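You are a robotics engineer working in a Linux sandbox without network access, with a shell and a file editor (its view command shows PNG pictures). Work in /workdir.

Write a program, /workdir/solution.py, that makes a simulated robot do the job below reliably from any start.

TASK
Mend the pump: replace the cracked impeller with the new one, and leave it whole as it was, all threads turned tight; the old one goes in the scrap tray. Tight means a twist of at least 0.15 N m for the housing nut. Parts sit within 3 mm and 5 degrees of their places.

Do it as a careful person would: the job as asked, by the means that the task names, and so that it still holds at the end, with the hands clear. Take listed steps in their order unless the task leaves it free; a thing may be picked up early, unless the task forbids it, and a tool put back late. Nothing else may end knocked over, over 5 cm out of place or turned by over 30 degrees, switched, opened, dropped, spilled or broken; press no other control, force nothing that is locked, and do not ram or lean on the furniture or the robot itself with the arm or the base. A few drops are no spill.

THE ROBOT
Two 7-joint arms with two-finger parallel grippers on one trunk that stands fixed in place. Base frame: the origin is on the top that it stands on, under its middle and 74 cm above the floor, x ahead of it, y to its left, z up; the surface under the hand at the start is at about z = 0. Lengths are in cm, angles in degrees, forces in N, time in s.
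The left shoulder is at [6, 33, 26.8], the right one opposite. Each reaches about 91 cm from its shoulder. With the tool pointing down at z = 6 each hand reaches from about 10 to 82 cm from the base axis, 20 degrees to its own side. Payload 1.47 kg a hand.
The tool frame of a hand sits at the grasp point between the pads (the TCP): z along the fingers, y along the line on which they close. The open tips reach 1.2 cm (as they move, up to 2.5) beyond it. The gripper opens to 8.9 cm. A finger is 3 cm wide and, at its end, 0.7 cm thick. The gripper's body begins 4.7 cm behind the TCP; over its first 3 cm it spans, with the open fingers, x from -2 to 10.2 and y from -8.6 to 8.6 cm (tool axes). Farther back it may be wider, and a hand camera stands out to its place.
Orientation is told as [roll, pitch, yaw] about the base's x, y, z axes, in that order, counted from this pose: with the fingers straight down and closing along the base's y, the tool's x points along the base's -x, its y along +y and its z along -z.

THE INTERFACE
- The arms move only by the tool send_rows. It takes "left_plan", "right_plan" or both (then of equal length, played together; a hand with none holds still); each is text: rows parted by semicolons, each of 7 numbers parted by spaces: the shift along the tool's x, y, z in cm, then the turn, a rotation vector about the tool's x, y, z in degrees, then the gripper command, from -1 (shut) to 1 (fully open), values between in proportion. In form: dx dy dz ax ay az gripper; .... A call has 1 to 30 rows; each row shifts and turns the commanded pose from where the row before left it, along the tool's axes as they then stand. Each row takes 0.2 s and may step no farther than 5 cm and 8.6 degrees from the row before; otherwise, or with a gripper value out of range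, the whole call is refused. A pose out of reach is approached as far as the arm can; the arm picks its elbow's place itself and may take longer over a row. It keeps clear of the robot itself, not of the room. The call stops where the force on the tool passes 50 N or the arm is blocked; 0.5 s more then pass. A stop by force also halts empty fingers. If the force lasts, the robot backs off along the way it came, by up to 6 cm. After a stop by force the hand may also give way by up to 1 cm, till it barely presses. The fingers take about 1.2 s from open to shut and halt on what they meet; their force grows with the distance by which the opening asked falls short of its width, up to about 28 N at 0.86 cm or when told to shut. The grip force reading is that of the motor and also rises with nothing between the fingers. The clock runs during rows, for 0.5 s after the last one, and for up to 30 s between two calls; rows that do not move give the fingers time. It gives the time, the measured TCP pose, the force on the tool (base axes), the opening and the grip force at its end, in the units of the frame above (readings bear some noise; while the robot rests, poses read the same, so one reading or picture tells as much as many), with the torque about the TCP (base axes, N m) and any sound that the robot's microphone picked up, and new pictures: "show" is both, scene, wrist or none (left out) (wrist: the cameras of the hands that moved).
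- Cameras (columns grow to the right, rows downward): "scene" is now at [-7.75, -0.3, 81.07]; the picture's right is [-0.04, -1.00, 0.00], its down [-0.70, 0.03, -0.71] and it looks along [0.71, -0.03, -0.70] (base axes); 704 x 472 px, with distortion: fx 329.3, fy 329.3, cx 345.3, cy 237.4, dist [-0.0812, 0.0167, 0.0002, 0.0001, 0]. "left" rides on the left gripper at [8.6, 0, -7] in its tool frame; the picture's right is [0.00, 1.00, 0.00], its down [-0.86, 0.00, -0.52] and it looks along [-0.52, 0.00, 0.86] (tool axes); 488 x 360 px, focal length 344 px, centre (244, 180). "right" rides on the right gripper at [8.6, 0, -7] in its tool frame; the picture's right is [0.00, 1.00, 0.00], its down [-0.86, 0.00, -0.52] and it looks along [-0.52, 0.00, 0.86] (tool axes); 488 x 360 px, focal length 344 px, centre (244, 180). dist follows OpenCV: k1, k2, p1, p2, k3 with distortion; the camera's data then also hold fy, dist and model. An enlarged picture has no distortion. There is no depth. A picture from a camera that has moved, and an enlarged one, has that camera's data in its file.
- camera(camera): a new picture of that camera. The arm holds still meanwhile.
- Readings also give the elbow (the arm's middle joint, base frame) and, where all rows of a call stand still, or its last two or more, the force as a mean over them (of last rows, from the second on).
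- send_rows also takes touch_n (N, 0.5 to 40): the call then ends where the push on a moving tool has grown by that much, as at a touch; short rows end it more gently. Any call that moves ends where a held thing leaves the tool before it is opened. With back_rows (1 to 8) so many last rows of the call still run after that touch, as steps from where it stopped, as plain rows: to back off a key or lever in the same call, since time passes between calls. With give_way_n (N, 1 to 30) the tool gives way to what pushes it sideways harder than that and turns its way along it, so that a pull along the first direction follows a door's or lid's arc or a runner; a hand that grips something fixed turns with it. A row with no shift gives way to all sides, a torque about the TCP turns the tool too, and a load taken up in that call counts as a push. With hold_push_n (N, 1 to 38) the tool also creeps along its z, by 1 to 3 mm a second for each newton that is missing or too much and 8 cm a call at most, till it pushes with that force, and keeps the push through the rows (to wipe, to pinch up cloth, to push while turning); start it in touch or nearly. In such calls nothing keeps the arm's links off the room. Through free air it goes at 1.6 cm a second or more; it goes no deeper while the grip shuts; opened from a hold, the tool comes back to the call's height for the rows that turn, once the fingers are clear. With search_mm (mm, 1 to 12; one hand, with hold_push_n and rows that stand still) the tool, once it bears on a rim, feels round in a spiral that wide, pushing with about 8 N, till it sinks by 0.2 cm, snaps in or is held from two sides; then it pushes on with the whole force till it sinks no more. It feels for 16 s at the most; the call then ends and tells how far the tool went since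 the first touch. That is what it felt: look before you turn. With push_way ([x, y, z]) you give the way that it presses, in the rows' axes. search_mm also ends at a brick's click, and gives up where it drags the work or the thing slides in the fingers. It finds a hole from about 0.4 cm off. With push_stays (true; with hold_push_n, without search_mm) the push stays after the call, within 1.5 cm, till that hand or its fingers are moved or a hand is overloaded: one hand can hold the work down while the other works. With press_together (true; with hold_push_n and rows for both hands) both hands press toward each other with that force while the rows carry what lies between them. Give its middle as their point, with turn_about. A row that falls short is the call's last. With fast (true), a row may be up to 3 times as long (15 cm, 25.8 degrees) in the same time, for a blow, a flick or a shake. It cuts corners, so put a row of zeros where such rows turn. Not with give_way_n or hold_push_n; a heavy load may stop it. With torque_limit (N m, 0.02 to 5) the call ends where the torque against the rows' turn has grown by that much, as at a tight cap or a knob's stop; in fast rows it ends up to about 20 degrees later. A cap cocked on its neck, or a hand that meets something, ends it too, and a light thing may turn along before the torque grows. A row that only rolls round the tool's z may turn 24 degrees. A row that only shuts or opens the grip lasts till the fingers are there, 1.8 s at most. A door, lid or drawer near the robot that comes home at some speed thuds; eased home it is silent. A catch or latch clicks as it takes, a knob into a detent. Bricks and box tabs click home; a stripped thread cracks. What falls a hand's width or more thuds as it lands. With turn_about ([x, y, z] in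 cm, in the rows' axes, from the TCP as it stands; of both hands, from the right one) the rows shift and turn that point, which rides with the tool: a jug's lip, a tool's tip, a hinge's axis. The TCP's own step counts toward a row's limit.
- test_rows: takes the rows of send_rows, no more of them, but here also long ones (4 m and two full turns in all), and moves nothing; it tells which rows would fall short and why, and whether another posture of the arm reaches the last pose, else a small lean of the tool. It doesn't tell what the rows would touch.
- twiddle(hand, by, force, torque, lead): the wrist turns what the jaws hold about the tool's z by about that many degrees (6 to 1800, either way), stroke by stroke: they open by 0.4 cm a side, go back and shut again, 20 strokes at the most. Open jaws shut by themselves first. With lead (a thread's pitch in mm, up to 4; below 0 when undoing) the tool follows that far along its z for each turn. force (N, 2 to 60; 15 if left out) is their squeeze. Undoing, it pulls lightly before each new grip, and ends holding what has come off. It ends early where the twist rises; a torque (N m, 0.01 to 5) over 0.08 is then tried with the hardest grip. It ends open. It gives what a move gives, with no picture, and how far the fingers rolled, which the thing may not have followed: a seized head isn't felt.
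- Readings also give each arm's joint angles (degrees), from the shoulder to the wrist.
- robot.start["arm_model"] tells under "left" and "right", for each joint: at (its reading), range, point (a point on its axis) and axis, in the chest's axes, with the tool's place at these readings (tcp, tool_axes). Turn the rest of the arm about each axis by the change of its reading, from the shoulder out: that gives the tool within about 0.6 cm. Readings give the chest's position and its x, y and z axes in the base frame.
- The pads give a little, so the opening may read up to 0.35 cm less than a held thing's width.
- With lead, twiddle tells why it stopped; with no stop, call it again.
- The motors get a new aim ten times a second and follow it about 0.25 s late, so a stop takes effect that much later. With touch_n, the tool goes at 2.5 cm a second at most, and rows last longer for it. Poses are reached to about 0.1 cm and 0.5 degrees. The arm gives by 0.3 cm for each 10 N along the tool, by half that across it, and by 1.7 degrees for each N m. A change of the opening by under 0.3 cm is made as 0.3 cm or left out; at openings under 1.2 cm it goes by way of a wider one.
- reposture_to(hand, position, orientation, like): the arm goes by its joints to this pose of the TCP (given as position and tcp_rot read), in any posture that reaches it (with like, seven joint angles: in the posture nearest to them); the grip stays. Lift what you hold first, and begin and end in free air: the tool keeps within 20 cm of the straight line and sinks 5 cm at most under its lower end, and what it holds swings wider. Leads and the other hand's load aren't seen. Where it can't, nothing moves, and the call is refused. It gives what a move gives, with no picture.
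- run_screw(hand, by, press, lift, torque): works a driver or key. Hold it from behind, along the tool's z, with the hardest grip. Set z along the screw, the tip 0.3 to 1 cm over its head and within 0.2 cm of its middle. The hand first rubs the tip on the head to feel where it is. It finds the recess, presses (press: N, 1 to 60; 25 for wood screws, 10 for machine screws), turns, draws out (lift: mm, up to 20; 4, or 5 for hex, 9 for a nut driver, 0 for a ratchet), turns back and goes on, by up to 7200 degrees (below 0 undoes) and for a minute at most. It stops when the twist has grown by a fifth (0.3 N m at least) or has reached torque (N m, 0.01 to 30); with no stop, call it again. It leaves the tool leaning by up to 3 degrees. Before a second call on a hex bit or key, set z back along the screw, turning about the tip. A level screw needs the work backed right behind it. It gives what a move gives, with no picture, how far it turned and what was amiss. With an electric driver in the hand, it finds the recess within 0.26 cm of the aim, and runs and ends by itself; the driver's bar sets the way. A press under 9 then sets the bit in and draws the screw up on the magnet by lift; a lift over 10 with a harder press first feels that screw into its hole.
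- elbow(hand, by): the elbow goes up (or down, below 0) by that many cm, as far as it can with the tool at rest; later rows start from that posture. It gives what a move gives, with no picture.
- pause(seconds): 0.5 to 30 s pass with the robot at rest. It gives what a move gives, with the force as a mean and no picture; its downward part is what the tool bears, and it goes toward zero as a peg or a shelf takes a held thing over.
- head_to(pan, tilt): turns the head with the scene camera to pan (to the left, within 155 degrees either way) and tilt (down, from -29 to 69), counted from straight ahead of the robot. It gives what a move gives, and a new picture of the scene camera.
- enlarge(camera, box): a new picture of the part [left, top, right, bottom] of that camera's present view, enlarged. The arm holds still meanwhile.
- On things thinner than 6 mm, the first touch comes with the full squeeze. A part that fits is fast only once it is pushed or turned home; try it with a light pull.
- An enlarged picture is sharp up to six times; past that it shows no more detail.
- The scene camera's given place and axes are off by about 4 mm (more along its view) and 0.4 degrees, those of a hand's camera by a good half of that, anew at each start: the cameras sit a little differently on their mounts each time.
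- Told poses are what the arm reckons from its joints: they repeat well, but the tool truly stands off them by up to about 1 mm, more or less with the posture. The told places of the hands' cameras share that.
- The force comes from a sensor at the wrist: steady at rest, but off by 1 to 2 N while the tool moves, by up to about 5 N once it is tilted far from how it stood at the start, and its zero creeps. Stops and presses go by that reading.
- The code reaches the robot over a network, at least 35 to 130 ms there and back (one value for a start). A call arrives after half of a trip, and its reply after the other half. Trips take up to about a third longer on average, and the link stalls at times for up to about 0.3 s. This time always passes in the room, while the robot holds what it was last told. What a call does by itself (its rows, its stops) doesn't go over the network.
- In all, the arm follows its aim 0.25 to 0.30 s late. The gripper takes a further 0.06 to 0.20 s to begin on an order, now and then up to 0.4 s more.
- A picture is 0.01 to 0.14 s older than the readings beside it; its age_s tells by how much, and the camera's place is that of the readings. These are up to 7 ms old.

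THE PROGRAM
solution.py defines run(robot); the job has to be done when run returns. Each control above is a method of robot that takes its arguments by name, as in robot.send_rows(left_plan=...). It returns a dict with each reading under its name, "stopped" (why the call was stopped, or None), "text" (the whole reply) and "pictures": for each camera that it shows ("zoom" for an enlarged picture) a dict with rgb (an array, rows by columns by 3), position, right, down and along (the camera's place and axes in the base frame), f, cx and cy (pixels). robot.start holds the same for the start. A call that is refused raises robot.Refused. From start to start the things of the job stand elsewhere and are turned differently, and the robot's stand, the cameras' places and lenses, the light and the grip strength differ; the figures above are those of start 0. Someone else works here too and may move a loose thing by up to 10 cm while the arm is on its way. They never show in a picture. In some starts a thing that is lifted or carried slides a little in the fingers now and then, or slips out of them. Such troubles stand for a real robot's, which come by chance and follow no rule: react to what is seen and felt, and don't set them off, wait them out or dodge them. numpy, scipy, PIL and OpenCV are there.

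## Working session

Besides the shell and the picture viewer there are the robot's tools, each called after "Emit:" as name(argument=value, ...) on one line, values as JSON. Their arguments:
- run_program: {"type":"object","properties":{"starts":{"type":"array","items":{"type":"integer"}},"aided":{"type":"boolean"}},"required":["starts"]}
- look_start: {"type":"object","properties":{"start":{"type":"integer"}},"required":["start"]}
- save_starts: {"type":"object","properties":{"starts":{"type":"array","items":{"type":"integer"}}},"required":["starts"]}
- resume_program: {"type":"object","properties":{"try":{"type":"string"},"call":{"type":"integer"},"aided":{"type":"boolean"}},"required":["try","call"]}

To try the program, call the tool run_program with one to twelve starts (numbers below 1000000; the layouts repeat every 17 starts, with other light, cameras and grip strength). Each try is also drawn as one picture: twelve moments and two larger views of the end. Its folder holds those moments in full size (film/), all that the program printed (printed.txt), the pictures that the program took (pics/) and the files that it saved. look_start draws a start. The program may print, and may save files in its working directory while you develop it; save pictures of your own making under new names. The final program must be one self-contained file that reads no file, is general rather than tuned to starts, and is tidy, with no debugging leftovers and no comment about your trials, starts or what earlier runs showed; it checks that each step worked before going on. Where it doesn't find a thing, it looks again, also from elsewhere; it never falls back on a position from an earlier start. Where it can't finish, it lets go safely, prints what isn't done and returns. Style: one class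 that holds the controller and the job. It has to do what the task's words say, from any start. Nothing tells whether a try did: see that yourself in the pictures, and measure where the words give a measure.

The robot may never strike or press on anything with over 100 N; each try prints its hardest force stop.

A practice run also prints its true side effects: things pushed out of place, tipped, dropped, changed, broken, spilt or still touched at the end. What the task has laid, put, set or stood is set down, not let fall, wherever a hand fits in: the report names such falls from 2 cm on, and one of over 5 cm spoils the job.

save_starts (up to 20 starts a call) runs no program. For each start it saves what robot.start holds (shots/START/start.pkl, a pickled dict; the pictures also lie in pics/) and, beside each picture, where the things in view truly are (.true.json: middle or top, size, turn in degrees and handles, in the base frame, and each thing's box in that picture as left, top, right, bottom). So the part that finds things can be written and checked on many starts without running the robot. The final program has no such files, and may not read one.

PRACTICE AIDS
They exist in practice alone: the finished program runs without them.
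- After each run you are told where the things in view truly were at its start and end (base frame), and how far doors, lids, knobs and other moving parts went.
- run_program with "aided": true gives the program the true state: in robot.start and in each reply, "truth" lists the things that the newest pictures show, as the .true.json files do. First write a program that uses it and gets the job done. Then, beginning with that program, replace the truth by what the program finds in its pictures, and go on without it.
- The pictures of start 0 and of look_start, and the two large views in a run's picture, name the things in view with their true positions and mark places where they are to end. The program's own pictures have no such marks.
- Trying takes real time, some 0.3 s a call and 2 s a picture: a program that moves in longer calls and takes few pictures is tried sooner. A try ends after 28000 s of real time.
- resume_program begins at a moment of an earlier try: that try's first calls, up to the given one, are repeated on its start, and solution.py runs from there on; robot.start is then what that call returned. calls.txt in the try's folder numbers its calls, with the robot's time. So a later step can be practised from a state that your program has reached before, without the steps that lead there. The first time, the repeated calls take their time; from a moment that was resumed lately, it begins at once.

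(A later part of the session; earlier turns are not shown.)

```bash
cd /workdir && grep -n "DROP\|PRINT" runs/037_start147/log.txt | head -20; n=$(grep -n "DROP new" runs/037_start147/log.txt | head -1 | cut -d: -f1); sed -n "$n,+130p" runs/037_start147/log.txt | cut -c1-260
```

```text
290:DROP housing [ 59.24  -0.76  14.02 -89.77   4.77   1.74]
295:PRINT To take off the housing: the housing slipped out of the fingers.
384:DROP old impeller [ 76.38 -11.61  13.23 -90.28   9.72 -28.6 ]
389:PRINT To put the old impeller in the scrap tray: the old impeller slipped out of the fingers.
506:DROP new impeller [69.67 15.93 12.83 19.14 -6.61 -4.82]
511:PRINT To fit the new impeller: the new impeller slipped out of the fingers.
634:PRINT To fit the new impeller: the right hand did not get through.
685:PRINT To fit the new impeller: the right hand finds no way to the pump.
712:PRINT To fit the new impeller: the right hand finds no way to the pump.
736:PRINT To fit the new impeller: the right hand finds no way to the pump.
760:PRINT To fit the new impeller: the right hand finds no way to the pump.
784:PRINT To fit the new impeller: the right hand finds no way to the pump.
808:PRINT To fit the new impeller: the right hand finds no way to the pump.
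832:PRINT To fit the new impeller: the right hand finds no way to the pump.
856:PRINT To fit the new impeller: the right hand finds no way to the pump.
880:PRINT To fit the new impeller: the right hand finds no way to the pump.
904:PRINT To fit the new impeller: the right hand finds no way to the pump.
905:PRINT GAVE UP 6
906:PRINT end 824.3
DROP new impeller [69.67 15.93 12.83 19.14 -6.61 -4.82]
   418 send 645.8 l [69.39, 16.27, 15.53] [2.4, -7.8, -71.4] F [0.0, -0.4, 0.3] Tz 0.02 w 6.04 j7 93.9   ['heard: thud']
   419 send 647.7 l [69.39, 16.27, 15.53] [2.4, -7.8, -71.4] F [0.1, -0.6, 0.2] Tz 0.02 w 0.0 j7 93.9   
    TRUTH impeller [62.9, 14.1, 2.4] t90 y-88.0
   421 send 648.6 l [69.39, 16.27, 15.53] [2.4, -7.8, -71.4] F [0.1, -0.4, 0.3] Tz 0.02 w 0.0 j7 93.9 foot 5.30  
PRINT To fit the new impeller: the new impeller slipped out of the fingers.
> put_on new impeller 2.5 2.25
> pick_up new impeller
> find new impeller
> inspect new impeller 3
> choose new impeller
    goal [ 69.64  15.93  15.   240.     0.     0.  ] cost 0.0
   425 send 651.7 l [69.62, 15.92, 20.08] [-0.2, 0.2, -120.2] F [0.0, -0.4, 0.2] Tz 0.01 w 8.88 j7 55.1   
   426 send 654.6 l [69.64, 15.87, 15.1] [-0.2, 0.1, -120.0] F [-0.1, 0.0, 0.4] Tz 0.01 w 8.88 j7 53.0  {'touch_n': 12} 
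    match 53 new impeller r 3 [69.64 15.93  0.   19.04  0.    0.  ] q 0.00 moved [0. 0. 0.] 0.1s n 1
    match 54 new impeller r 3 [69.64 15.93  0.   90.    0.    0.  ] q 0.00 moved [0. 0. 0.] 3.5s n 35
> inspect new impeller 3 240.0
> choose new impeller
    goal [ 69.64  15.93  15.   120.     0.     0.  ] cost 0.0
   430 send 661.6 l [69.66, 15.98, 20.0] [-0.1, 0.1, 119.8] F [-0.1, -0.1, 0.6] Tz 0.02 w 8.88 j7 -60.8   
   431 send 664.5 l [69.64, 15.95, 14.98] [-0.1, 0.1, 119.9] F [0.2, 0.0, 0.5] Tz 0.02 w 8.88 j7 -62.0  {'touch_n': 12} 
    match 55 new impeller r 3 [69.64 15.93  0.   19.04  0.    0.  ] q 0.00 moved [0. 0. 0.] 0.1s n 1
    match 56 new impeller r 3 [69.64 15.93  0.   90.    0.    0.  ] q 0.00 moved [0. 0. 0.] 4.9s n 35
> inspect new impeller 11
> choose new impeller
    goal [ 63.9   17.47  22.22  60.    -3.89 -14.49] cost 1.5
   435 send 671.0 l [63.94, 17.44, 22.28] [-14.4, -4.0, 60.5] F [0.1, -0.2, 0.5] Tz 0.02 w 8.88 j7 -118.2   
    match 57 new impeller r 11 [65.13 14.15  0.41 12.18  1.76 -4.28] q 0.30 moved [-4.51 -1.78  0.41] 0.3s n 1
> inspect new impeller 11 60.0
> choose new impeller
    goal [ 63.9   17.47  22.22 180.    -3.89 -14.49] cost 1.5
   439 send 676.3 l [63.92, 17.4, 22.19] [4.3, 14.6, -179.4] F [0.2, -0.1, 0.3] Tz 0.02 w 8.88 j7 -9.5   
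    match 58 new impeller r 11 [69.64 15.93  0.   19.04  0.    0.  ] q 0.00 moved [0. 0. 0.] 0.1s n 1
> look_round new impeller
   442 send 681.6 l [25.27, 55.9, 33.05] [0.0, 0.0, -114.8] F [0.0, -0.4, 0.5] Tz 0.03 w 8.88 j7 -5.4   
   444 send 688.6 r [60.68, -16.41, 28.99] [-0.3, 0.2, -43.4] F [0.2, 0.1, -0.4] Tz -0.01 w 8.84 j7 -103.2   
   445 send 691.0 r [59.9, -0.98, 27.85] [0.1, 0.0, 5.2] F [0.2, -0.3, -0.6] Tz -0.01 w 8.84 j7 -132.4   
    match 59 new impeller r 3.25 [63.27 14.39  0.    0.    0.    0.  ] q 0.00 moved [0. 0. 0.] 0.1s n 1
    match 60 new impeller r 3.25 [ 61.83  14.13   2.31 203.47  -2.08  89.98] q 0.99 moved [-1.44 -0.27  2.31] 4.6s n 70
> inspect new impeller 2
   449 send 701.6 r [25.37, -55.97, 33.16] [-0.2, 0.0, -85.1] F [0.1, 0.0, -0.6] Tz -0.01 w 8.84 j7 -98.2   
> choose new impeller
    goal [ 61.83  14.13  16.31 180.     0.     0.  ] cost 0.0
   452 send 707.0 l [61.8, 14.17, 19.93] [-0.1, 0.0, -180.0] F [0.1, -0.2, 0.3] Tz 0.03 w 8.88 j7 -3.6   
   453 send 709.4 l [61.84, 14.14, 16.25] [-0.1, 0.0, -179.9] F [0.1, -0.2, 0.6] Tz 0.01 w 8.88 j7 -5.3  {'touch_n': 12} 
    match 61 new impeller r 2 [ 61.8   14.1    2.34 203.91  -2.34  90.  ] q 0.97 moved [-0.03 -0.03  0.03] 0.4s n 1
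> choose new impeller
    goal [ 62.9   14.13   2.96 181.49   0.     0.  ] cost 6.452
   457 send 713.9 l [62.9, 14.15, 8.51] [-0.1, 0.0, -178.4] F [0.2, -0.1, 0.6] Tz 0.02 w 5.96 j7 -6.5  {'touch_n': 12} 
    match 62 new impeller r 1 [ 61.78  14.12   2.37 204.03  -2.31  89.97] q 0.98 moved [-0.02  0.02  0.03] 0.3s n 1
   460 send 715.8 l [62.88, 14.11, 6.96] [-0.1, 0.0, -178.4] F [0.2, -0.3, 0.8] Tz 0.02 w 5.96 j7 -7.0  {'touch_n': 12} 
   461 send 717.9 l [62.86, 14.21, 3.33] [-0.1, 0.0, -178.4] F [0.0, -0.1, 0.6] Tz 0.01 w 5.96 j7 -8.0  {'touch_n': 6} 
   462 send 719.0 l [62.86, 14.17, 3.04] [-0.1, 0.0, -178.4] F [0.0, -0.1, 0.7] Tz 0.01 w 5.96 j7 -8.1  {'touch_n': 6} 
   463 send 721.0 l [62.95, 14.24, 3.19] [0.6, 0.0, -178.8] F [-1.0, -1.0, 3.8] Tz 0.02 w 4.72 j7 -9.5   
   464 send 722.2 l [62.87, 14.18, 6.05] [0.4, 0.0, -178.8] F [0.3, -0.1, 0.0] Tz 0.02 w 4.72 j7 -8.1 foot -2.27  
> see_held
    TRUTH impeller [62.9, 14.2, 5.2] t90 y-89.0
    match 63 new impeller r 0.8 [ 61.71  14.16   5.22 204.09  -1.68  89.58] q 0.99 moved [ 0.01  0.01 -0.01] 0.3s n 3
    grasp [  1.16  -0.01  -0.83  23.28  -0.2  -89.59]
> set_down
> see_held
    match 64 new impeller r 0.8 [ 61.72  14.16   5.2  204.08  -1.65  89.57] q 0.99 moved [ 0.01  0.   -0.02] 0.2s n 3
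    grasp [  1.15  -0.01  -0.85  23.28  -0.23 -89.59]
> choose new impeller
    goal [43.06  6.32  4.09 36.57  0.36 -0.24] cost 0.044
   469 send 730.5 l [42.98, 6.37, 20.03] [-0.1, -0.3, 36.3] F [0.2, -0.1, 0.2] Tz 0.01 w 4.72 j7 -106.4 foot 11.68  
   470 send 735.6 l [43.1, 6.43, 9.61] [-0.1, -0.3, 36.6] F [0.2, -0.3, 0.4] Tz 0.01 w 4.72 j7 -118.7 foot 1.26 {'touch_n': 12} 
   471 send 738.2 l [42.99, 6.35, 5.15] [-0.1, -0.3, 36.5] F [0.0, 0.3, 0.3] Tz 0.02 w 4.72 j7 -124.2 foot -3.20 {'touch_n': 2.5} 
   472 send 741.4 l [43.03, 6.37, 4.11] [-0.1, -0.3, 36.6] F [0.0, -0.2, 0.9] Tz 0.01 w 4.72 j7 -125.5 foot -4.24 {'touch_n': 2} ['stopped in row 13 (left hand): TOUCH']
> let_go 6.17
   473 send 742.6 l [43.02, 6.37, 4.1] [-0.1, -0.3, 36.6] F [0.1, 0.0, 0.6] Tz 0.0 w 6.2 j7 -125.5   
   474 send 743.9 l [42.96, 6.31, 8.59] [0.4, -0.3, 36.4] F [0.1, -0.2, 0.6] Tz 0.01 w 6.2 j7 -119.0   
> pick_up new impeller
> find new impeller
> inspect new impeller 3
   476 send 749.6 l [25.49, 55.82, 33.3] [0.2, -0.2, 122.2] F [-0.2, -0.1, 0.3] Tz 0.02 w 6.2 j7 -66.9   
> choose new impeller
    goal [  44.      7.     18.24 -150.      0.      0.  ] cost 0.0
   479 send 755.9 r [44.01, 6.97, 19.85] [0.0, -0.2, -150.1] F [0.0, 0.0, -0.7] Tz -0.01 w 8.84 j7 11.1   
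   480 send 757.5 r [44.0, 7.01, 18.15] [0.0, 0.0, -150.1] F [0.1, -0.2, -0.6] Tz -0.01 w 8.84 j7 10.8  {'touch_n': 12} 
    TRUTH impeller [43.1, 6.3, 3.3] t90 y127.0
    match 65 new impeller r 3 [ 43.98   7.01   3.27  59.35  53.73 -72.  ] q 0.99 moved [-0.02  0.01  0.03] 0.2s n 1
> choose new impeller
    goal [  42.66    6.03    3.59 -143.27   35.89  -48.09] cost 6.0
   484 send 761.1 r [38.61, 2.93, 22.99] [0.0, 59.8, -143.2] F [0.2, -0.3, -0.5] Tz 0.0 w 5.96 j7 139.4   
   485 send 768.8 r [38.78, 3.15, 6.36] [0.0, 59.9, -143.2] F [0.0, -0.2, -0.5] Tz -0.01 w 5.96 j7 173.7  {'touch_n': 12} 
    match 66 new impeller r 1 [ 43.95   7.01   3.26  59.07  53.61 -72.58] q 0.99 moved [-0.02 -0.   -0.01] 0.2s n 1
   488 send 770.7 r [39.93, 3.99, 5.6] [0.0, 59.9, -143.2] F [-0.1, -0.2, -0.4] Tz -0.01 w 5.96 j7 174.7  {'touch_n': 12} 
   489 send 772.8 r [42.43, 5.82, 3.67] [0.0, 59.9, -143.2] F [0.0, 0.2, -0.6] Tz -0.06 w 5.96 j7 175.3  {'touch_n': 6} 
   490 send 773.8 r [42.56, 6.05, 3.56] [0.0, 59.9, -143.2] F [-0.6, -0.2, -0.2] Tz -0.06 w 5.96 j7 173.6  {'touch_n': 6} 
   491 send 775.8 r [42.58, 6.01, 3.57] [0.0, 59.9, -143.2] F [-0.7, -0.4, 0.4] Tz -0.07 w 4.72 j7 173.6   
   492 send 777.0 r [42.65, 5.99, 6.56] [0.0, 59.8, -143.2] F [-0.1, 0.1, -1.0] Tz -0.06 w 4.72 j7 170.0 foot -1.25  
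> see_held
    TRUTH impeller [43.1, 6.3, 6.2] t90 y127.0
    match 67 new impeller r 0.8 [ 43.97   6.98   6.21  59.51  54.2  -72.26] q 0.99 moved [-0.04 -0.02 -0.03] 0.2s n 3
    grasp [ -0.53  -0.    -1.61 202.66  -0.08  30.52]
> set_down
> see_held
    match 68 new impeller r 0.8 [ 43.97   7.     6.19  59.58  54.35 -72.38] q 0.99 moved [-0.    0.01 -0.02] 0.2s n 3
    grasp [ -0.52  -0.02  -1.62 202.7   -0.11  30.71]
> choose new impeller
    goal [  43.71    6.59    3.74 -141.49    2.83    3.56] cost 0.455
   497 send 781.6 r [43.65, 6.6, 9.25] [-4.3, -0.9, -141.4] F [0.5, 0.0, -1.1] Tz -0.01 w 4.72 j7 161.9 foot 0.13 {'touch_n': 12} 
   498 send 784.3 r [43.72, 6.53, 4.68] [-4.3, -1.0, -141.4] F [0.2, -0.1, -0.9] Tz -0.01 w 4.72 j7 160.1 foot -4.44 {'touch_n': 2.5} 
   499 send 787.4 r [43.74, 6.55, 3.73] [-4.3, -0.9, -141.4] F [0.3, -0.3, 0.2] Tz -0.01 w 4.72 j7 159.8 foot -5.39 {'touch_n': 2} ['stopped in row 13 (right hand): TOUCH']
> let_go 6.17
   500 send 788.4 r [43.74, 6.55, 3.72] [-4.3, -0.9, -141.4] F [0.1, -0.4, -0.3] Tz -0.01 w 6.2 j7 159.8   
   501 send 789.7 r [44.07, 6.3, 8.2] [-4.6, -1.2, -141.4] F [0.2, -0.5, -1.2] Tz -0.01 w 6.2 j7 161.0   
> pick_up new impeller
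> find new impeller
> inspect new impeller 3
> choose new impeller
   test ['right hand would fall short: row 4, 5, 6, 7, 8, 9, 10, 11, 12 (row 4: joint 6, 7 at its end (1 is at the shoulder); short by 0.2 cm and 4.0 degrees; another posture of the arm reaches the last pose)']
   test ['right hand would fall short: row 16, 17, 18, 19, 21, 22, 23, 24 (row 16: joint 6, 7 at its end (1 is at the shoulder); short by 0.1 cm and 7.0 degrees; another posture of the arm reaches the last pose']
   test ['right hand would fall short: row 4, 5, 6, 7, 8 (row 4: joint 6, 7 at its end (1 is at the shoulder); short by 0.2 cm and 4.0 degrees; another posture of the arm reaches the last pose)']
   test ['right hand would fall short: row 17, 18, 19, 20 (row 17: joint 6, 7 at its end (1 is at the shoulder); short by 3.1 cm and 1.0 degrees; another posture of the arm reaches the last pose)']
   test ['right hand would fall short: row 5, 6, 7, 8, 9, 10, 11, 12, 13, 14, 15 (row 5: joint 6, 7 at its end (1 is at the shoulder); short by 0.2 cm and 5.0 degrees; another posture of the arm reaches the las']
   test ['right hand would fall short: row 15, 16, 17, 18, 19, 20, 21, 22, 24, 25, 26, 27 (row 15: joint 6, 7 at its end (1 is at the shoulder); short by 0.1 cm and 4.0 degrees; another posture of the arm reach']
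    goal [  44.      7.     17.12 -150.      0.      0.  ] cost 0.0
   510 send 795.6 r [44.1, 6.89, 17.11] [-0.3, -0.1, -150.2] F [0.2, -0.2, -0.7] Tz -0.02 w 8.88 j7 174.5  {'touch_n': 12} 
    TRUTH impeller [44.2, 7.3, 2.0] t180 y64.0
    match 69 new impeller r 3 [ 45.3    8.13   2.24  54.92  17.77 -19.3 ] q 0.58 moved [1.3  1.13 0.12] 0.4s n 1
    match 70 new impeller r 3 [ 44.17   7.31   0.85 108.64   0.14   0.15] q 0.99 moved [ 0.96  0.94 -0.05] 3.7s n 35
> choose new impeller
    goal [  44.17    7.3     3.5  -161.36    0.14    0.15] cost 0.02
   test ['right hand would fall short: row 2 (row 2: joint 6, 7 at its end (1 is at the shoulder); short by 1.0 cm and 2.0 degrees; another posture of the arm reaches the last pose)']
   test ['right hand would fall short: row 1, 15 (row 1: joint 6, 7 at its end (1 is at the shoulder); short by 2.0 cm and 0.0 degrees; another posture of the arm reaches the last pose)']
   test ['right hand would fall short: row 4, 6, 7 (row 4: joint 6, 7 at its end (1 is at the shoulder); short by 0.3 cm and 3.0 degrees; another posture of the arm reaches the last pose)']
PRINT To fit the new impeller: the right hand did not get through.
   test ['right hand would fall short: row 1, 4, 5 (row 1: joint 6, 7 at its end (1 is at the shoulder); short by 2.0 cm and 0.0 degrees; another posture of the arm reaches the last pose)']
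   test ['right hand would fall short: row 1 (row 1: joint 6, 7 at its end (1 is at the shoulder); short by 2.0 cm and 0.0 degrees; another posture of the arm reaches the last pose)']
```

```bash
cd /workdir && sed -n "636,712p" runs/037_start147/log.txt | cut -c1-200; grep -n "joint angles" runs/037_start147/calls.txt | head -3; head -5 runs/037_start147/calls.txt | cut -c1-300
```

```text
   test ['right hand would fall short: row 1 (row 1: joint 6, 7 at its end (1 is at the shoulder); short by 2.0 cm and 0.0 degrees; another posture of the arm reaches the last pose)']
   test ['right hand would fall short: row 5, 6, 7 (row 5: joint 6, 7 at its end (1 is at the shoulder); short by 1.2 cm and 0.0 degrees; another posture of the arm reaches the last pose)']
   519 send 800.1 r [43.98, 6.8, 18.0] [-0.3, -0.1, -150.2] F [0.2, 0.0, -0.7] Tz -0.02 w 6.0 j7 175.0  {'touch_n': 12} ['right hand out of reach, approached as far as the arm can: row 1 (row 1: joint
> put_on new impeller 2.5 2.25
> pick_up new impeller
> find new impeller
> inspect new impeller 3
> choose new impeller
   test ['right hand would fall short: row 1 (row 1: joint 6, 7 at its end (1 is at the shoulder); short by 1.1 cm and 0.0 degrees; another posture of the arm reaches the last pose)']
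   test ['right hand would fall short: row 1 (row 1: joint 6, 7 at its end (1 is at the shoulder); short by 1.1 cm and 0.0 degrees; another posture of the arm reaches the last pose)']
   test ['right hand would fall short: row 8 (row 8: joint 6 at its end (1 is at the shoulder); short by 0.3 cm and 7.0 degrees; another posture of the arm reaches the last pose)']
   test ['right hand would fall short: row 1 (row 1: joint 6, 7 at its end (1 is at the shoulder); short by 1.1 cm and 0.0 degrees; another posture of the arm reaches the last pose)']
   test ['right hand would fall short: row 1 (row 1: joint 6, 7 at its end (1 is at the shoulder); short by 1.1 cm and 0.0 degrees; another posture of the arm reaches the last pose)']
    goal [  44.17    7.31   15.85 -120.      0.      0.  ] cost 0.0
   test ['right hand would fall short: row 1 (row 1: joint 6, 7 at its end (1 is at the shoulder); short by 1.1 cm and 0.0 degrees; another posture of the arm reaches the last pose)']
   test ['right hand would fall short: row 1 (row 1: joint 6, 7 at its end (1 is at the shoulder); short by 1.1 cm and 0.0 degrees; another posture of the arm reaches the last pose)']
   529 send 803.5 r [44.25, 7.34, 15.94] [-0.1, 0.2, -120.1] F [0.5, -0.2, -0.4] Tz -0.01 w 8.88 j7 145.9  {'touch_n': 12} 
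    match 71 new impeller r 3 [ 44.17   7.32   0.85 108.71  -0.12  -0.01] q 0.99 moved [-0.    0.01  0.  ] 0.3s n 1
> choose new impeller
   test ['right hand would fall short: row 1 (row 1: joint 6 at its end (1 is at the shoulder); short by 1.0 cm and 0.0 degrees; another posture of the arm reaches the last pose)']
   test ['right hand would fall short: row 1 (row 1: joint 6 at its end (1 is at the shoulder); short by 1.0 cm and 0.0 degrees; another posture of the arm reaches the last pose)']
   test ['right hand would fall short: row 3 (row 3: joint 6 at its end (1 is at the shoulder); short by 1.0 cm and 0.0 degrees; another posture of the arm reaches the last pose)']
   test ['right hand would fall short: row 1 (row 1: joint 6 at its end (1 is at the shoulder); short by 1.0 cm and 0.0 degrees; another posture of the arm reaches the last pose)']
   test ['right hand would fall short: row 1 (row 1: joint 6 at its end (1 is at the shoulder); short by 1.0 cm and 0.0 degrees; another posture of the arm reaches the last pose)']
   test ['right hand would fall short: row 3 (row 3: joint 6 at its end (1 is at the shoulder); short by 1.0 cm and 0.0 degrees; another posture of the arm reaches the last pose)']
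    goal [  44.16    7.32    3.5  -116.29   -0.12   -0.01] cost 0.012
   539 send 808.6 r [44.13, 7.3, 9.01] [0.0, 0.0, -116.1] F [0.1, -0.2, -0.5] Tz -0.01 w 6.0 j7 136.9  {'touch_n': 12} 
    match 72 new impeller r 1 [ 44.17   7.3    0.85 108.67   0.01  -0.21] q 1.00 moved [ 0.   -0.01 -0.  ] 0.2s n 1
   542 send 810.5 r [44.16, 7.29, 7.53] [0.0, 0.0, -116.1] F [0.3, -0.1, -0.4] Tz -0.01 w 6.0 j7 136.4  {'touch_n': 12} 
   543 send 812.7 r [44.16, 7.34, 3.78] [0.0, 0.0, -116.1] F [0.4, 0.1, -0.6] Tz -0.01 w 6.0 j7 136.2  {'touch_n': 6} 
   544 send 813.6 r [44.16, 7.22, 3.41] [0.3, -0.5, -116.2] F [0.4, -0.5, -0.9] Tz -0.01 w 6.0 j7 136.7  {'touch_n': 6} 
   545 send 815.6 r [44.14, 7.28, 3.49] [0.3, -0.4, -116.2] F [-0.1, -0.5, -0.6] Tz -0.01 w 4.96 j7 136.7   
   546 send 817.0 r [44.21, 7.28, 6.46] [0.3, -0.5, -116.2] F [0.6, -0.3, -1.2] Tz -0.01 w 4.96 j7 137.5 foot -3.68  
> see_held
    TRUTH impeller [44.2, 7.3, 5.0] t180 y64.0
    match 73 new impeller r 0.8 [ 44.24   7.27   3.9  108.55   0.23  -0.13] q 1.00 moved [ 0.   -0.03  0.08] 0.2s n 3
    grasp [ -0.     0.02  -2.56 224.91   0.     0.  ]
> choose pump -149.328
   test ['right hand would fall short: row 5, 6, 7, 8, 9, 10, 12 (row 5: joint 6 at its end (1 is at the shoulder); short by 1.8 cm and 0.0 degrees; another posture of the arm reaches the last pose)']
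   test ['right hand would fall short: row 5, 22, 23, 24, 25, 26, 27, 28, 29, 30 (row 5: joint 6 at its end (1 is at the shoulder); short by 1.8 cm and 0.0 degrees; another posture of the arm reaches 
   test ['right hand would fall short: row 5, 7, 8, 9, 10, 11, 12, 13, 14, 15, 16, 17, 18, 19, 20, 21, 22, 23, 24 (row 5: joint 6 at its end (1 is at the shoulder); short by 1.8 cm and 0.0 degrees; an
   test ['right hand would fall short: row 5, 14, 15, 16, 17, 18, 19, 20, 21, 22, 23, 24, 25, 26, 27, 28, 29, 30 (row 5: joint 6 at its end (1 is at the shoulder); short by 1.8 cm and 0.0 degrees; ano
   test ['right hand would fall short: row 5, 6, 7, 8, 9, 10, 11, 12 (row 5: joint 6 at its end (1 is at the shoulder); short by 1.8 cm and 0.0 degrees; another posture of the arm reaches the last pos
   test ['right hand would fall short: row 5, 23, 24, 25, 26 (row 5: joint 6 at its end (1 is at the shoulder); short by 1.8 cm and 0.0 degrees; another posture of the arm reaches the last pose)']
   test ['right hand would fall short: row 5, 6, 7, 8, 10 (row 5: joint 6 at its end (1 is at the shoulder); short by 1.8 cm and 0.0 degrees; another posture of the arm reaches the last pose)']
   test ['right hand would fall short: row 5, 24, 25, 26, 27, 28, 29, 30 (row 5: joint 6 at its end (1 is at the shoulder); short by 1.8 cm and 0.0 degrees; another posture of the arm reaches the last
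   test ['right hand would fall short: row 5, 6, 7, 8, 9, 10, 11, 12, 13, 14, 15, 16, 17 (row 5: joint 6 at its end (1 is at the shoulder); short by 1.8 cm and 0.0 degrees; another posture of the arm 
   test ['right hand would fall short: row 5, 16, 17, 18, 19, 20, 21, 22, 23, 24, 25, 26, 27, 28, 29, 30 (row 5: joint 6 at its end (1 is at the shoulder); short by 1.8 cm and 0.0 degrees; another pos
    goal None cost 
PRINT To fit the new impeller: the right hand finds no way to the pump.
   test ['right hand would fall short: row 3, 4, 5, 6, 7, 8, 9, 10, 11 (row 3: joint 6 at its end (1 is at the shoulder); short by 1.8 cm and 0.0 degrees; another posture of the arm reaches the last p
   test ['right hand would fall short: row 3 (row 3: joint 6 at its end (1 is at the shoulder); short by 1.8 cm and 0.0 degrees; another posture of the arm reaches the last pose)']
   560 send 824.3 r [44.05, 7.26, 18.59] [0.4, 0.1, -116.1] F [0.6, -0.4, -0.8] Tz -0.02 w 4.96 j7 150.4 foot 8.53 {'touch_n': 12} ['right hand out of reach, approached as far as the arm can: row 5 (r
> put_on new impeller 2.5 2.25
> pick_up new impeller
> see_held
    TRUTH impeller [44.1, 7.3, 17.1] t179 y64.0
    match 74 new impeller r 0.8 [ 44.09   7.3   16.03 108.65   0.65  -0.54] q 1.00 moved [ 0.    0.06 -0.  ] 0.2s n 3
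    grasp [ -0.04   0.01  -2.56 224.87  -0.     0.  ]
> choose pump -149.328
   test ['right hand would fall short: row 2, 3, 4, 5, 6, 7, 8, 9, 10, 11, 12, 13, 14, 15, 16, 17, 18, 19, 20 (row 2: joint 6 at its end (1 is at the shoulder); short by 1.0 cm and 8.0 degrees; anothe
   test ['right hand would fall short: row 11, 12, 13, 14, 15, 16, 17, 18, 19, 20, 21, 22, 23, 24, 25, 26, 27, 28, 29, 30 (row 11: joint 6, 7 at its end (1 is at the shoulder); short by 0.2 cm and 3.0
   test ['right hand would fall short: row 5, 6, 7, 8, 9, 10, 11, 12, 13, 14, 15, 16, 17, 18, 19, 20, 21 (row 5: joint 6 at its end (1 is at the shoulder); short by 0.8 cm and 6.0 degrees; another pos
   test ['right hand would fall short: row 2, 3, 4, 5, 6, 8 (row 2: joint 6 at its end (1 is at the shoulder); short by 2.5 cm and 4.0 degrees; another posture of the arm reaches the last pose)']
   test ['right hand would fall short: row 21, 22, 23, 24, 25 (row 21: joint 6 at its end (1 is at the shoulder); short by 1.0 cm and 1.0 degrees; another posture of the arm reaches the last pose)']
   test ['right hand would fall short: row 5, 6, 7, 8, 10 (row 5: joint 6 at its end (1 is at the shoulder); short by 2.6 cm and 6.0 degrees; another posture of the arm reaches the last pose)']
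   test ['right hand would fall short: row 2, 3, 4, 5, 6, 7, 8, 9, 10, 11, 12, 13 (row 2: joint 6 at its end (1 is at the shoulder); short by 1.5 cm and 8.0 degrees; another posture of the arm reaches
   test ['right hand would fall short: row 14, 15, 16, 17, 18, 19, 20, 21, 22, 23, 24, 25, 26, 27, 28, 29, 30 (row 14: joint 6, 7 at its end (1 is at the shoulder); short by 0.2 cm and 8.0 degrees; an
   test ['right hand would fall short: row 5, 6, 7, 8, 9, 10, 11, 12, 13, 14 (row 5: joint 6 at its end (1 is at the shoulder); short by 1.8 cm and 8.0 degrees; another posture of the arm reaches the 
   test ['right hand would fall short: row 2, 3, 4, 5, 6, 7, 8 (row 2: joint 6 at its end (1 is at the shoulder); short by 2.5 cm and 5.0 degrees; another posture of the arm reaches the last pose)']
   test ['right hand would fall short: row 20, 21, 22, 23, 24 (row 20: joint 6, 7 at its end (1 is at the shoulder); short by 1.0 cm and 1.0 degrees; another posture of the arm reaches the last pose)'
   test ['right hand would fall short: row 5, 6, 7, 8, 9, 10, 11 (row 5: joint 6 at its end (1 is at the shoulder); short by 2.6 cm and 2.0 degrees; another posture of the arm reaches the last pose)']
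   test ['right hand would fall short: row 2, 3, 5, 7 (row 2: joint 6 at its end (1 is at the shoulder); short by 1.6 cm and 8.0 degrees; another posture of the arm reaches the last pose)']
   test ['right hand would fall short: row 22, 23, 24, 25, 26, 27, 28, 29, 30 (row 22: joint 6 at its end (1 is at the shoulder); short by 1.0 cm and 1.0 degrees; another posture of the arm reaches th
   test ['right hand would fall short: row 5, 7, 11 (row 5: joint 6 at its end (1 is at the shoulder); short by 1.4 cm and 8.0 degrees; another posture of the arm reaches the last pose)']
    goal None cost 
PRINT To fit the new impeller: the right hand finds no way to the pump.
1 0.1 s test_rows
2 3.9 s send_rows
3 4.0 s test_rows
4 8.1 s send_rows
5 8.2 s test_rows
```

```bash
cd /workdir && n=$(grep -n "DROP new" runs/037_start149/log.txt | head -1 | cut -d: -f1); sed -n "$n,+170p" runs/037_start149/log.txt | grep -v "test \[" | grep "match\|goal\|grasp\|TRUTH\|PRINT\|DROP\|pick_up\|set_down" | cut -c1-200
```

```text
DROP new impeller [12.45  6.99 13.3  -4.32  9.32  8.95]
    TRUTH impeller [10.5, 10.9, 2.4] t90 y23.0
PRINT To fit the new impeller: the new impeller slipped out of the fingers.
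> pick_up new impeller
    goal [ 12.44   6.97  15.   180.     0.     0.  ] cost 1.401
    match 55 new impeller r 3 [10.42  9.3  -0.26 -6.85  1.04 -1.18] q 0.35 moved [-2.01  2.33 -0.26] 0.1s n 1
    match 56 new impeller r 3 [ 11.4    9.29   2.43 211.49 -54.94  71.33] q 0.51 moved [-1.04  2.32  2.43] 3.4s n 35
    goal [14.49 -1.32 31.88 60.   14.56  3.6 ] cost 6.456
    match 57 new impeller r 3 [ 10.86   9.51  -0.39 -20.46  -4.84   1.94] q 0.39 moved [-1.58  2.54 -0.39] 0.2s n 1
    match 58 new impeller r 3 [10.64  9.57  1.53 81.58 41.43  4.58] q 0.44 moved [-1.79  2.6   1.53] 5.5s n 35
    goal [ 13.87   1.19  22.22 150.    14.56   3.6 ] cost 1.607
    match 59 new impeller r 11 [10.34 10.83  0.98  5.38 -2.18  1.2 ] q 0.35 moved [-2.1   3.87  0.98] 0.3s n 1
    goal [ 12.44   6.97  23.   -30.     0.     0.  ] cost 9.718
    match 60 new impeller r 11 [12.44  6.97  0.   -4.32  0.    0.  ] q 0.00 moved [0. 0. 0.] 0.1s n 1
    match 61 new impeller r 3.25 [10.1  10.42 -0.7   9.5  -1.69  8.54] q 0.53 moved [ 0.05 -0.92 -0.7 ] 0.2s n 1
    match 62 new impeller r 3.25 [ 9.91 11.92  2.06 90.53 81.8  34.66] q 0.95 moved [-0.14  0.58  2.06] 2.2s n 35
    match 63 pump r 3 [ 30.79 -10.11   0.9   -2.3    0.     0.  ] q 0.64 moved [-0.32  0.03  0.  ] 0.3s n 1
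    match 64 pump r 3 [30.98 -9.9   0.9   0.98  0.    0.  ] q 0.66 moved [0.18 0.21 0.  ] 0.5s n 1
    match 65 pump r 3 [31.22 -9.89  0.9   2.08  0.    0.  ] q 0.60 moved [0.24 0.01 0.  ] 0.3s n 1
    match 66 pump r 3 [ 31.26 -10.01   0.9    0.21   0.     0.  ] q 0.58 moved [ 0.04 -0.12  0.  ] 0.5s n 1
    match 67 pump r 3 [ 31.23 -10.24   0.9   -1.7    0.     0.  ] q 0.61 moved [-0.03 -0.22  0.  ] 0.4s n 1
    match 68 pump r 3 [ 31.04 -10.37   0.9    0.06   0.     0.  ] q 0.55 moved [-0.19 -0.14  0.  ] 0.6s n 1
    goal [   9.91   11.92   16.06 -180.      0.      0.  ] cost 0.169
    match 69 new impeller r 2 [10.06 11.84  2.36 90.24 83.07 34.28] q 0.94 moved [ 0.15 -0.09  0.31] 0.1s n 1
    goal [  10.6    10.53    2.91 -247.58   27.73   11.44] cost 9.013
    match 70 new impeller r 1 [10.   11.93  2.28 90.1  82.38 34.34] q 0.99 moved [-0.06  0.09 -0.08] 0.2s n 1
    TRUTH impeller [10.5, 10.8, 5.4] t90 y22.0
    match 71 new impeller r 0.8 [10.06 11.81  5.36 89.8  83.24 34.08] q 1.00 moved [ 0.02 -0.03  0.08] 0.2s n 3
    grasp [  0.99  -0.01  -1.09 337.29  -0.53 -60.14]
> set_down
    match 72 new impeller r 0.8 [10.04 11.86  5.34 89.8  83.32 34.14] q 1.00 moved [-0.02  0.05 -0.02] 0.2s n 3
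    grasp [  1.02  -0.01  -1.13 337.28  -0.51 -60.24]
    goal [  43.8   -20.44    3.71 -277.63   29.55   -3.52] cost 2.976
> pick_up new impeller
    goal [ 44.   -19.    18.24 120.     0.     0.  ] cost 0.0
    TRUTH impeller [43.9, -20.1, 3.3] t90 y-8.0
    match 73 new impeller r 3 [ 44.04 -19.09   3.23  60.3   88.78 -11.8 ] q 0.90 moved [ 0.04 -0.09 -0.01] 0.4s n 1
    goal [ 43.9  -20.18   3.86  82.43   0.     0.  ] cost 0.0
    match 74 new impeller r 1 [ 44.03 -19.05   3.23  60.18  89.04 -11.66] q 0.98 moved [-0.01  0.04  0.  ] 0.1s n 1
    TRUTH impeller [43.9, -20.2, 6.3] t90 y-8.0
    match 75 new impeller r 0.8 [ 44.02 -19.04   6.34  59.96  89.17 -11.77] q 0.99 moved [0.02 0.01 0.04] 0.2s n 3
    grasp [  1.17  -0.02  -0.6  -22.14   0.12 -90.05]
> set_down
    TRUTH impeller [43.9, -20.1, 6.3] t90 y-8.0
    match 76 new impeller r 0.8 [ 44.03 -19.04   6.32  59.95  89.15 -11.81] q 1.00 moved [ 0.01  0.   -0.02] 0.2s n 3
    grasp [  1.17  -0.03  -0.62 -22.15   0.09 -90.03]
    goal [ 38.91 -25.41   3.85  22.2   -0.06   0.01] cost 0.006
> pick_up new impeller
    goal [ 38.04 -21.65  17.73   0.   -12.94  -7.59] cost 1.5
    TRUTH impeller [39.0, -25.4, 3.3] t90 y-68.0
    match 77 new impeller r 3 [ 40.06 -25.09   3.26   0.14  34.35 -83.31] q 0.94 moved [ 0.06 -0.09  0.02] 0.3s n 1
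    goal [ 38.75 -25.63   3.8   22.4   11.43 -27.74] cost 3.241
    match 78 new impeller r 1 [ 40.06 -25.02   3.27  -0.12  34.07 -83.69] q 0.99 moved [-0.    0.07  0.02] 0.1s n 1
    TRUTH impeller [39.0, -25.4, 6.2] t90 y-68.0
    match 79 new impeller r 0.8 [ 40.13 -25.03   6.26   0.1   33.78 -83.07] q 0.99 moved [0.05 0.04 0.04] 0.2s n 3
    grasp [  1.05   0.02  -1.17 -22.47  -0.2  -59.67]
> set_down
    TRUTH impeller [39.0, -25.4, 6.3] t90 y-68.0
    match 80 new impeller r 0.8 [ 40.11 -25.03   6.32   0.09  33.76 -83.08] q 0.99 moved [-0.02 -0.    0.06] 0.2s n 3
    grasp [  1.06   0.02  -1.11 -22.48  -0.22 -59.67]
    goal [ 38.64 -25.58   3.65  22.32  11.7  -27.98] cost 3.303
> pick_up new impeller
    goal [ 38.04 -21.65  17.72   0.   -12.94  -7.59] cost 1.5
    TRUTH impeller [39.0, -25.5, 3.3] t90 y-68.0
    match 81 new impeller r 3 [ 40.06 -25.19   3.28   0.    34.07 -83.61] q 0.94 moved [ 0.06 -0.19  0.04] 0.2s n 1
    goal [ 38.75 -25.72   3.81  22.17  11.32 -27.78] cost 3.248
```

```bash
cd /workdir && n=$(grep -n "DROP new" runs/037_start150/log.txt | head -1 | cut -d: -f1); sed -n "$n,+110p" runs/037_start150/log.txt | grep -v "test \[" | grep -v "^>" | cut -c1-190 | head -70; grep -n "passes 50\|force on the tool" runs/037_start150/log.txt | cut -c1-260 | head
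```

```text
DROP new impeller [16.54 -5.96 18.67 -3.51 -2.88 -9.44]
   1233 send 1770.8 l [16.06, -5.78, 21.25] [2.3, 9.5, 176.6] F [-1.1, 0.9, -0.8] Tz -0.02 w 6.04 j7 91.8   
   1234 send 1772.6 l [16.06, -5.78, 21.24] [2.3, 9.5, 176.6] F [-1.1, 0.8, -0.8] Tz -0.02 w 0.0 j7 91.8   
    TRUTH impeller [16.9, -4.8, 2.0] t0 y98.0
   1236 send 1773.5 l [16.06, -5.78, 21.24] [2.3, 9.5, 176.6] F [-1.1, 0.8, -0.9] Tz -0.02 w 0.0 j7 91.8 foot 11.16  
PRINT To fit the new impeller: the new impeller slipped out of the fingers.
    goal [ 16.53  -5.96  15.9  120.     0.     0.  ] cost 0.0
   1240 send 1777.5 l [16.45, -5.84, 19.99] [0.0, 0.2, 120.0] F [-1.1, 1.0, -1.2] Tz -0.01 w 8.87 j7 26.9   
   1241 send 1780.0 l [16.48, -5.86, 15.9] [-0.1, 0.2, 120.1] F [-0.9, 0.6, -0.8] Tz -0.01 w 8.87 j7 25.1  {'touch_n': 12} 
    match 182 new impeller r 3 [16.92 -4.8   0.82  8.57  0.15  0.03] q 0.99 moved [ 0.39  1.16 -0.08] 0.2s n 1
    goal [ 16.7   -4.07   4.66 188.57 -28.67  -8.3 ] cost 6.329
   1248 send 1783.7 l [14.24, 4.45, 20.04] [29.7, 4.0, -170.3] F [-1.9, 0.3, -1.0] Tz 0.12 w 6.01 j7 107.9   
   1249 send 1789.5 l [15.93, -1.4, 9.48] [29.6, 3.9, -170.4] F [-1.9, 0.4, -0.7] Tz 0.12 w 6.01 j7 168.3  {'touch_n': 12} 
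    match 183 new impeller r 1 [16.9  -4.89  0.84  8.58 -0.23  0.3 ] q 0.99 moved [-0.02 -0.08  0.01] 0.2s n 1
   1252 send 1791.3 l [16.14, -2.26, 8.1] [29.8, 3.9, -170.4] F [-1.8, 0.5, -0.9] Tz 0.11 w 6.01 j7 176.5  {'touch_n': 12} 
   1253 send 1793.3 l [16.69, -4.02, 4.97] [29.6, 3.5, -170.4] F [-1.7, 0.6, -0.9] Tz 0.11 w 6.01 j7 175.7  {'touch_n': 6} 
   1254 send 1794.2 l [16.66, -4.09, 4.73] [29.5, 3.5, -170.4] F [-1.7, 0.9, -0.6] Tz 0.1 w 6.01 j7 174.0  {'touch_n': 6} 
   1255 send 1795.8 l [16.81, -4.15, 5.17] [29.8, 3.4, -170.1] F [-1.2, 3.1, 3.5] Tz 0.11 w 0.0 j7 173.9   ['stopped in row 1 (left hand): the force on the tool passed its limit at 50 N (the
   1256 send 1797.9 l [16.82, -4.18, 5.16] [30.0, 3.3, -170.2] F [-1.7, 0.7, -0.8] Tz 0.11 w 6.01 j7 174.0   
   1257 send 1799.1 l [15.99, -1.77, 8.88] [29.5, 3.5, -170.6] F [-1.6, 0.4, -1.1] Tz 0.09 w 6.01 j7 156.7   
PRINT To fit the new impeller: the new impeller was missed by the fingers.
    goal [ 16.9   -4.89  15.84 210.     0.     0.  ] cost 0.0
   1261 send 1802.1 l [16.86, -4.96, 19.93] [-0.2, 0.0, -150.1] F [-1.0, 0.5, -0.6] Tz -0.01 w 8.87 j7 121.8   
   1262 send 1804.7 l [16.88, -4.89, 15.67] [-0.1, -0.1, -150.2] F [-0.8, 0.4, -0.8] Tz -0.01 w 8.87 j7 120.2  {'touch_n': 12} 
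    TRUTH impeller [16.6, -7.8, 2.0] t0 y76.0
    match 184 new impeller r 3 [ 16.58  -7.84   0.76 -13.97  -0.     0.4 ] q 0.98 moved [-0.32 -2.95 -0.08] 0.1s n 1
    goal [16.59 -7.84  3.41 31.03 -0.    0.4 ] cost 10.132
   1266 send 1810.3 l [16.67, -7.86, 19.98] [0.5, 0.4, 30.9] F [-0.8, 0.5, -0.9] Tz 0.0 w 6.01 j7 -33.8   
   1267 send 1815.6 l [16.65, -7.84, 8.86] [0.5, 0.4, 31.1] F [-0.8, 0.4, -0.8] Tz -0.01 w 6.01 j7 -29.6  {'touch_n': 12} 
    match 185 new impeller r 1 [ 16.66  -7.77   0.85 -13.8    0.03  -0.15] q 1.00 moved [0.09 0.06 0.09] 0.1s n 1
   1270 send 1817.3 l [16.69, -7.74, 7.52] [-0.2, 0.3, 31.2] F [-0.7, 0.4, -0.8] Tz -0.01 w 6.01 j7 -28.6  {'touch_n': 12} 
   1271 send 1819.3 l [16.73, -7.8, 5.21] [0.0, 0.6, 30.7] F [-0.3, 1.5, 0.9] Tz 0.04 w 6.01 j7 -28.1  {'touch_n': 6} ['stopped in row 3 (left hand): TOUCH']
   1272 send 1820.1 l [16.62, -7.77, 5.29] [0.2, 0.6, 30.6] F [-0.7, 0.3, -1.0] Tz -0.01 w 6.01 j7 -28.1   
   1273 send 1820.9 l [16.63, -7.78, 5.29] [0.2, 0.6, 30.7] F [-0.7, 0.4, -1.1] Tz -0.01 w 6.01 j7 -28.1   
   1274 send 1822.0 l [16.62, -7.73, 8.48] [0.5, 0.3, 31.1] F [-0.6, 0.5, -1.1] Tz -0.01 w 6.01 j7 -29.5   
PRINT To fit the new impeller: the new impeller was missed by the fingers.
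    goal [ 16.66  -7.77  15.85 120.     0.     0.  ] cost 0.05
   1278 send 1825.9 l [16.55, -7.86, 19.92] [-0.2, -0.2, 120.5] F [-0.4, 0.7, -0.8] Tz -0.01 w 8.87 j7 43.3   
   1279 send 1828.4 l [16.57, -7.82, 15.76] [-0.2, -0.2, 120.3] F [-0.6, 0.6, -0.8] Tz -0.01 w 8.87 j7 43.8  {'touch_n': 12} 
    match 186 new impeller r 3 [ 16.63  -7.76   0.83 -13.69   0.18   0.33] q 0.98 moved [-0.03  0.01 -0.02] 0.2s n 1
    goal [ 16.78  -8.28   4.31 -13.64  19.53   5.39] cost 10.123
   1283 send 1833.2 l [18.3, -13.86, 20.03] [17.8, 9.7, -12.3] F [-0.2, 0.4, -0.9] Tz -0.01 w 6.01 j7 -83.2   
   1284 send 1838.6 l [17.28, -10.12, 9.47] [17.9, 9.6, -12.2] F [0.0, 0.1, -0.8] Tz -0.01 w 6.01 j7 -78.3  {'touch_n': 12} 
    match 187 new impeller r 1 [ 16.63  -7.82   0.9  -13.8   -0.05  -0.28] q 1.00 moved [ 0.   -0.06  0.07] 0.3s n 1
   1287 send 1840.3 l [17.07, -9.7, 8.09] [17.8, 9.6, -12.2] F [-0.1, 0.3, -0.9] Tz -0.01 w 6.01 j7 -77.8  {'touch_n': 12} 
   1288 send 1842.4 l [16.81, -8.44, 4.71] [18.0, 9.7, -12.1] F [-0.1, 0.2, -0.9] Tz -0.01 w 6.01 j7 -76.5  {'touch_n': 6} 
   1289 send 1843.4 l [16.83, -8.3, 4.47] [18.0, 9.7, -12.1] F [-0.1, 0.3, -0.9] Tz -0.01 w 6.01 j7 -76.5  {'touch_n': 6} 
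   1290 send 1845.5 l [16.6, -8.43, 4.76] [18.0, 10.0, -12.1] F [-4.3, -0.9, 4.7] Tz 0.09 w 4.0 j7 -76.5   
   1291 send 1847.4 l [16.62, -8.42, 4.77] [17.7, 10.0, -12.2] F [0.1, 0.3, -0.8] Tz 0.0 w 5.95 j7 -76.6   
   1292 send 1848.4 l [17.23, -10.0, 9.13] [18.2, 9.6, -12.1] F [0.3, 0.4, -1.1] Tz 0.0 w 5.95 j7 -78.4   
PRINT To fit the new impeller: the new impeller was missed by the fingers.
    goal [ 16.63  -7.82  15.9  120.     0.     0.  ] cost 0.056
   1296 send 1853.7 l [16.67, -7.83, 20.03] [-0.1, 0.1, 119.9] F [-0.5, 0.7, -0.8] Tz -0.01 w 8.87 j7 41.9   
   1297 send 1856.2 l [16.63, -7.79, 15.95] [-0.1, -0.1, 120.2] F [-0.5, 0.5, -0.5] Tz -0.01 w 8.87 j7 43.2  {'touch_n': 12} 
    TRUTH impeller [16.7, -6.9, 2.0] t0 y61.0
    match 188 new impeller r 3 [ 16.73  -6.9    0.83 -28.78   0.38   0.31] q 0.99 moved [ 0.1   0.92 -0.07] 0.2s n 1
    goal [16.88 -7.43  4.26 16.26 19.7   5.52] cost 11.35
   1301 send 1860.2 l [18.53, -13.11, 19.99] [20.5, 0.2, 16.2] F [0.0, 0.5, -1.0] Tz 0.0 w 5.95 j7 -55.6   
   1302 send 1865.7 l [17.4, -9.33, 9.43] [20.4, 0.1, 16.3] F [0.1, 0.3, -0.8] Tz 0.0 w 5.95 j7 -50.9  {'touch_n': 12} 
    match 189 new impeller r 1 [ 16.77  -6.87   0.86 -28.75   0.09  -0.23] q 1.00 moved [0.04 0.03 0.03] 0.3s n 1
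   1305 send 1867.4 l [17.32, -8.7, 8.02] [20.9, -0.2, 15.8] F [0.3, 0.3, -0.6] Tz 0.01 w 5.95 j7 -50.8  {'touch_n': 12} 
   1306 send 1869.5 l [16.9, -7.49, 4.54] [20.3, -0.4, 16.2] F [0.0, 0.4, -0.7] Tz 0.0 w 5.95 j7 -49.0  {'touch_n': 6} 
   1307 send 1870.5 l [16.97, -7.4, 4.25] [20.3, -0.4, 16.2] F [0.0, 0.4, -0.7] Tz -0.01 w 5.95 j7 -49.0  {'touch_n': 6} 
   1308 send 1872.3 l [16.95, -7.65, 4.82] [20.1, -0.4, 16.4] F [1.3, -1.5, 9.3] Tz -0.06 w 3.56 j7 -49.0   
   1309 send 1874.9 l [16.96, -7.7, 4.93] [20.1, -0.3, 16.5] F [0.1, 0.2, -1.0] Tz -0.01 w 6.01 j7 -49.2   
   1310 send 1875.9 l [17.32, -9.08, 8.97] [20.1, -0.3, 16.4] F [-0.1, 0.3, -1.0] Tz -0.01 w 6.01 j7 -51.0   
PRINT To fit the new impeller: the new impeller was missed by the fingers.
    goal [ 16.77  -6.87  15.86 120.     0.     0.  ] cost 0.001
   1314 send 1880.4 l [16.75, -6.86, 19.97] [-0.3, 0.3, 120.0] F [-0.6, 0.3, -1.0] Tz -0.01 w 8.87 j7 41.5   
   1315 send 1883.0 l [16.76, -6.88, 15.84] [-0.3, 0.2, 119.9] F [-0.6, 0.5, -0.5] Tz 0.0 w 8.87 j7 41.6  {'touch_n': 12} 
1690:   1255 send 1795.8 l [16.81, -4.15, 5.17] [29.8, 3.4, -170.1] F [-1.2, 3.1, 3.5] Tz 0.11 w 0.0 j7 173.9   ['stopped in row 1 (left hand): the force on the tool passed its limit at 50 N (the readings are from after the stop); the commanded pose is now the
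```

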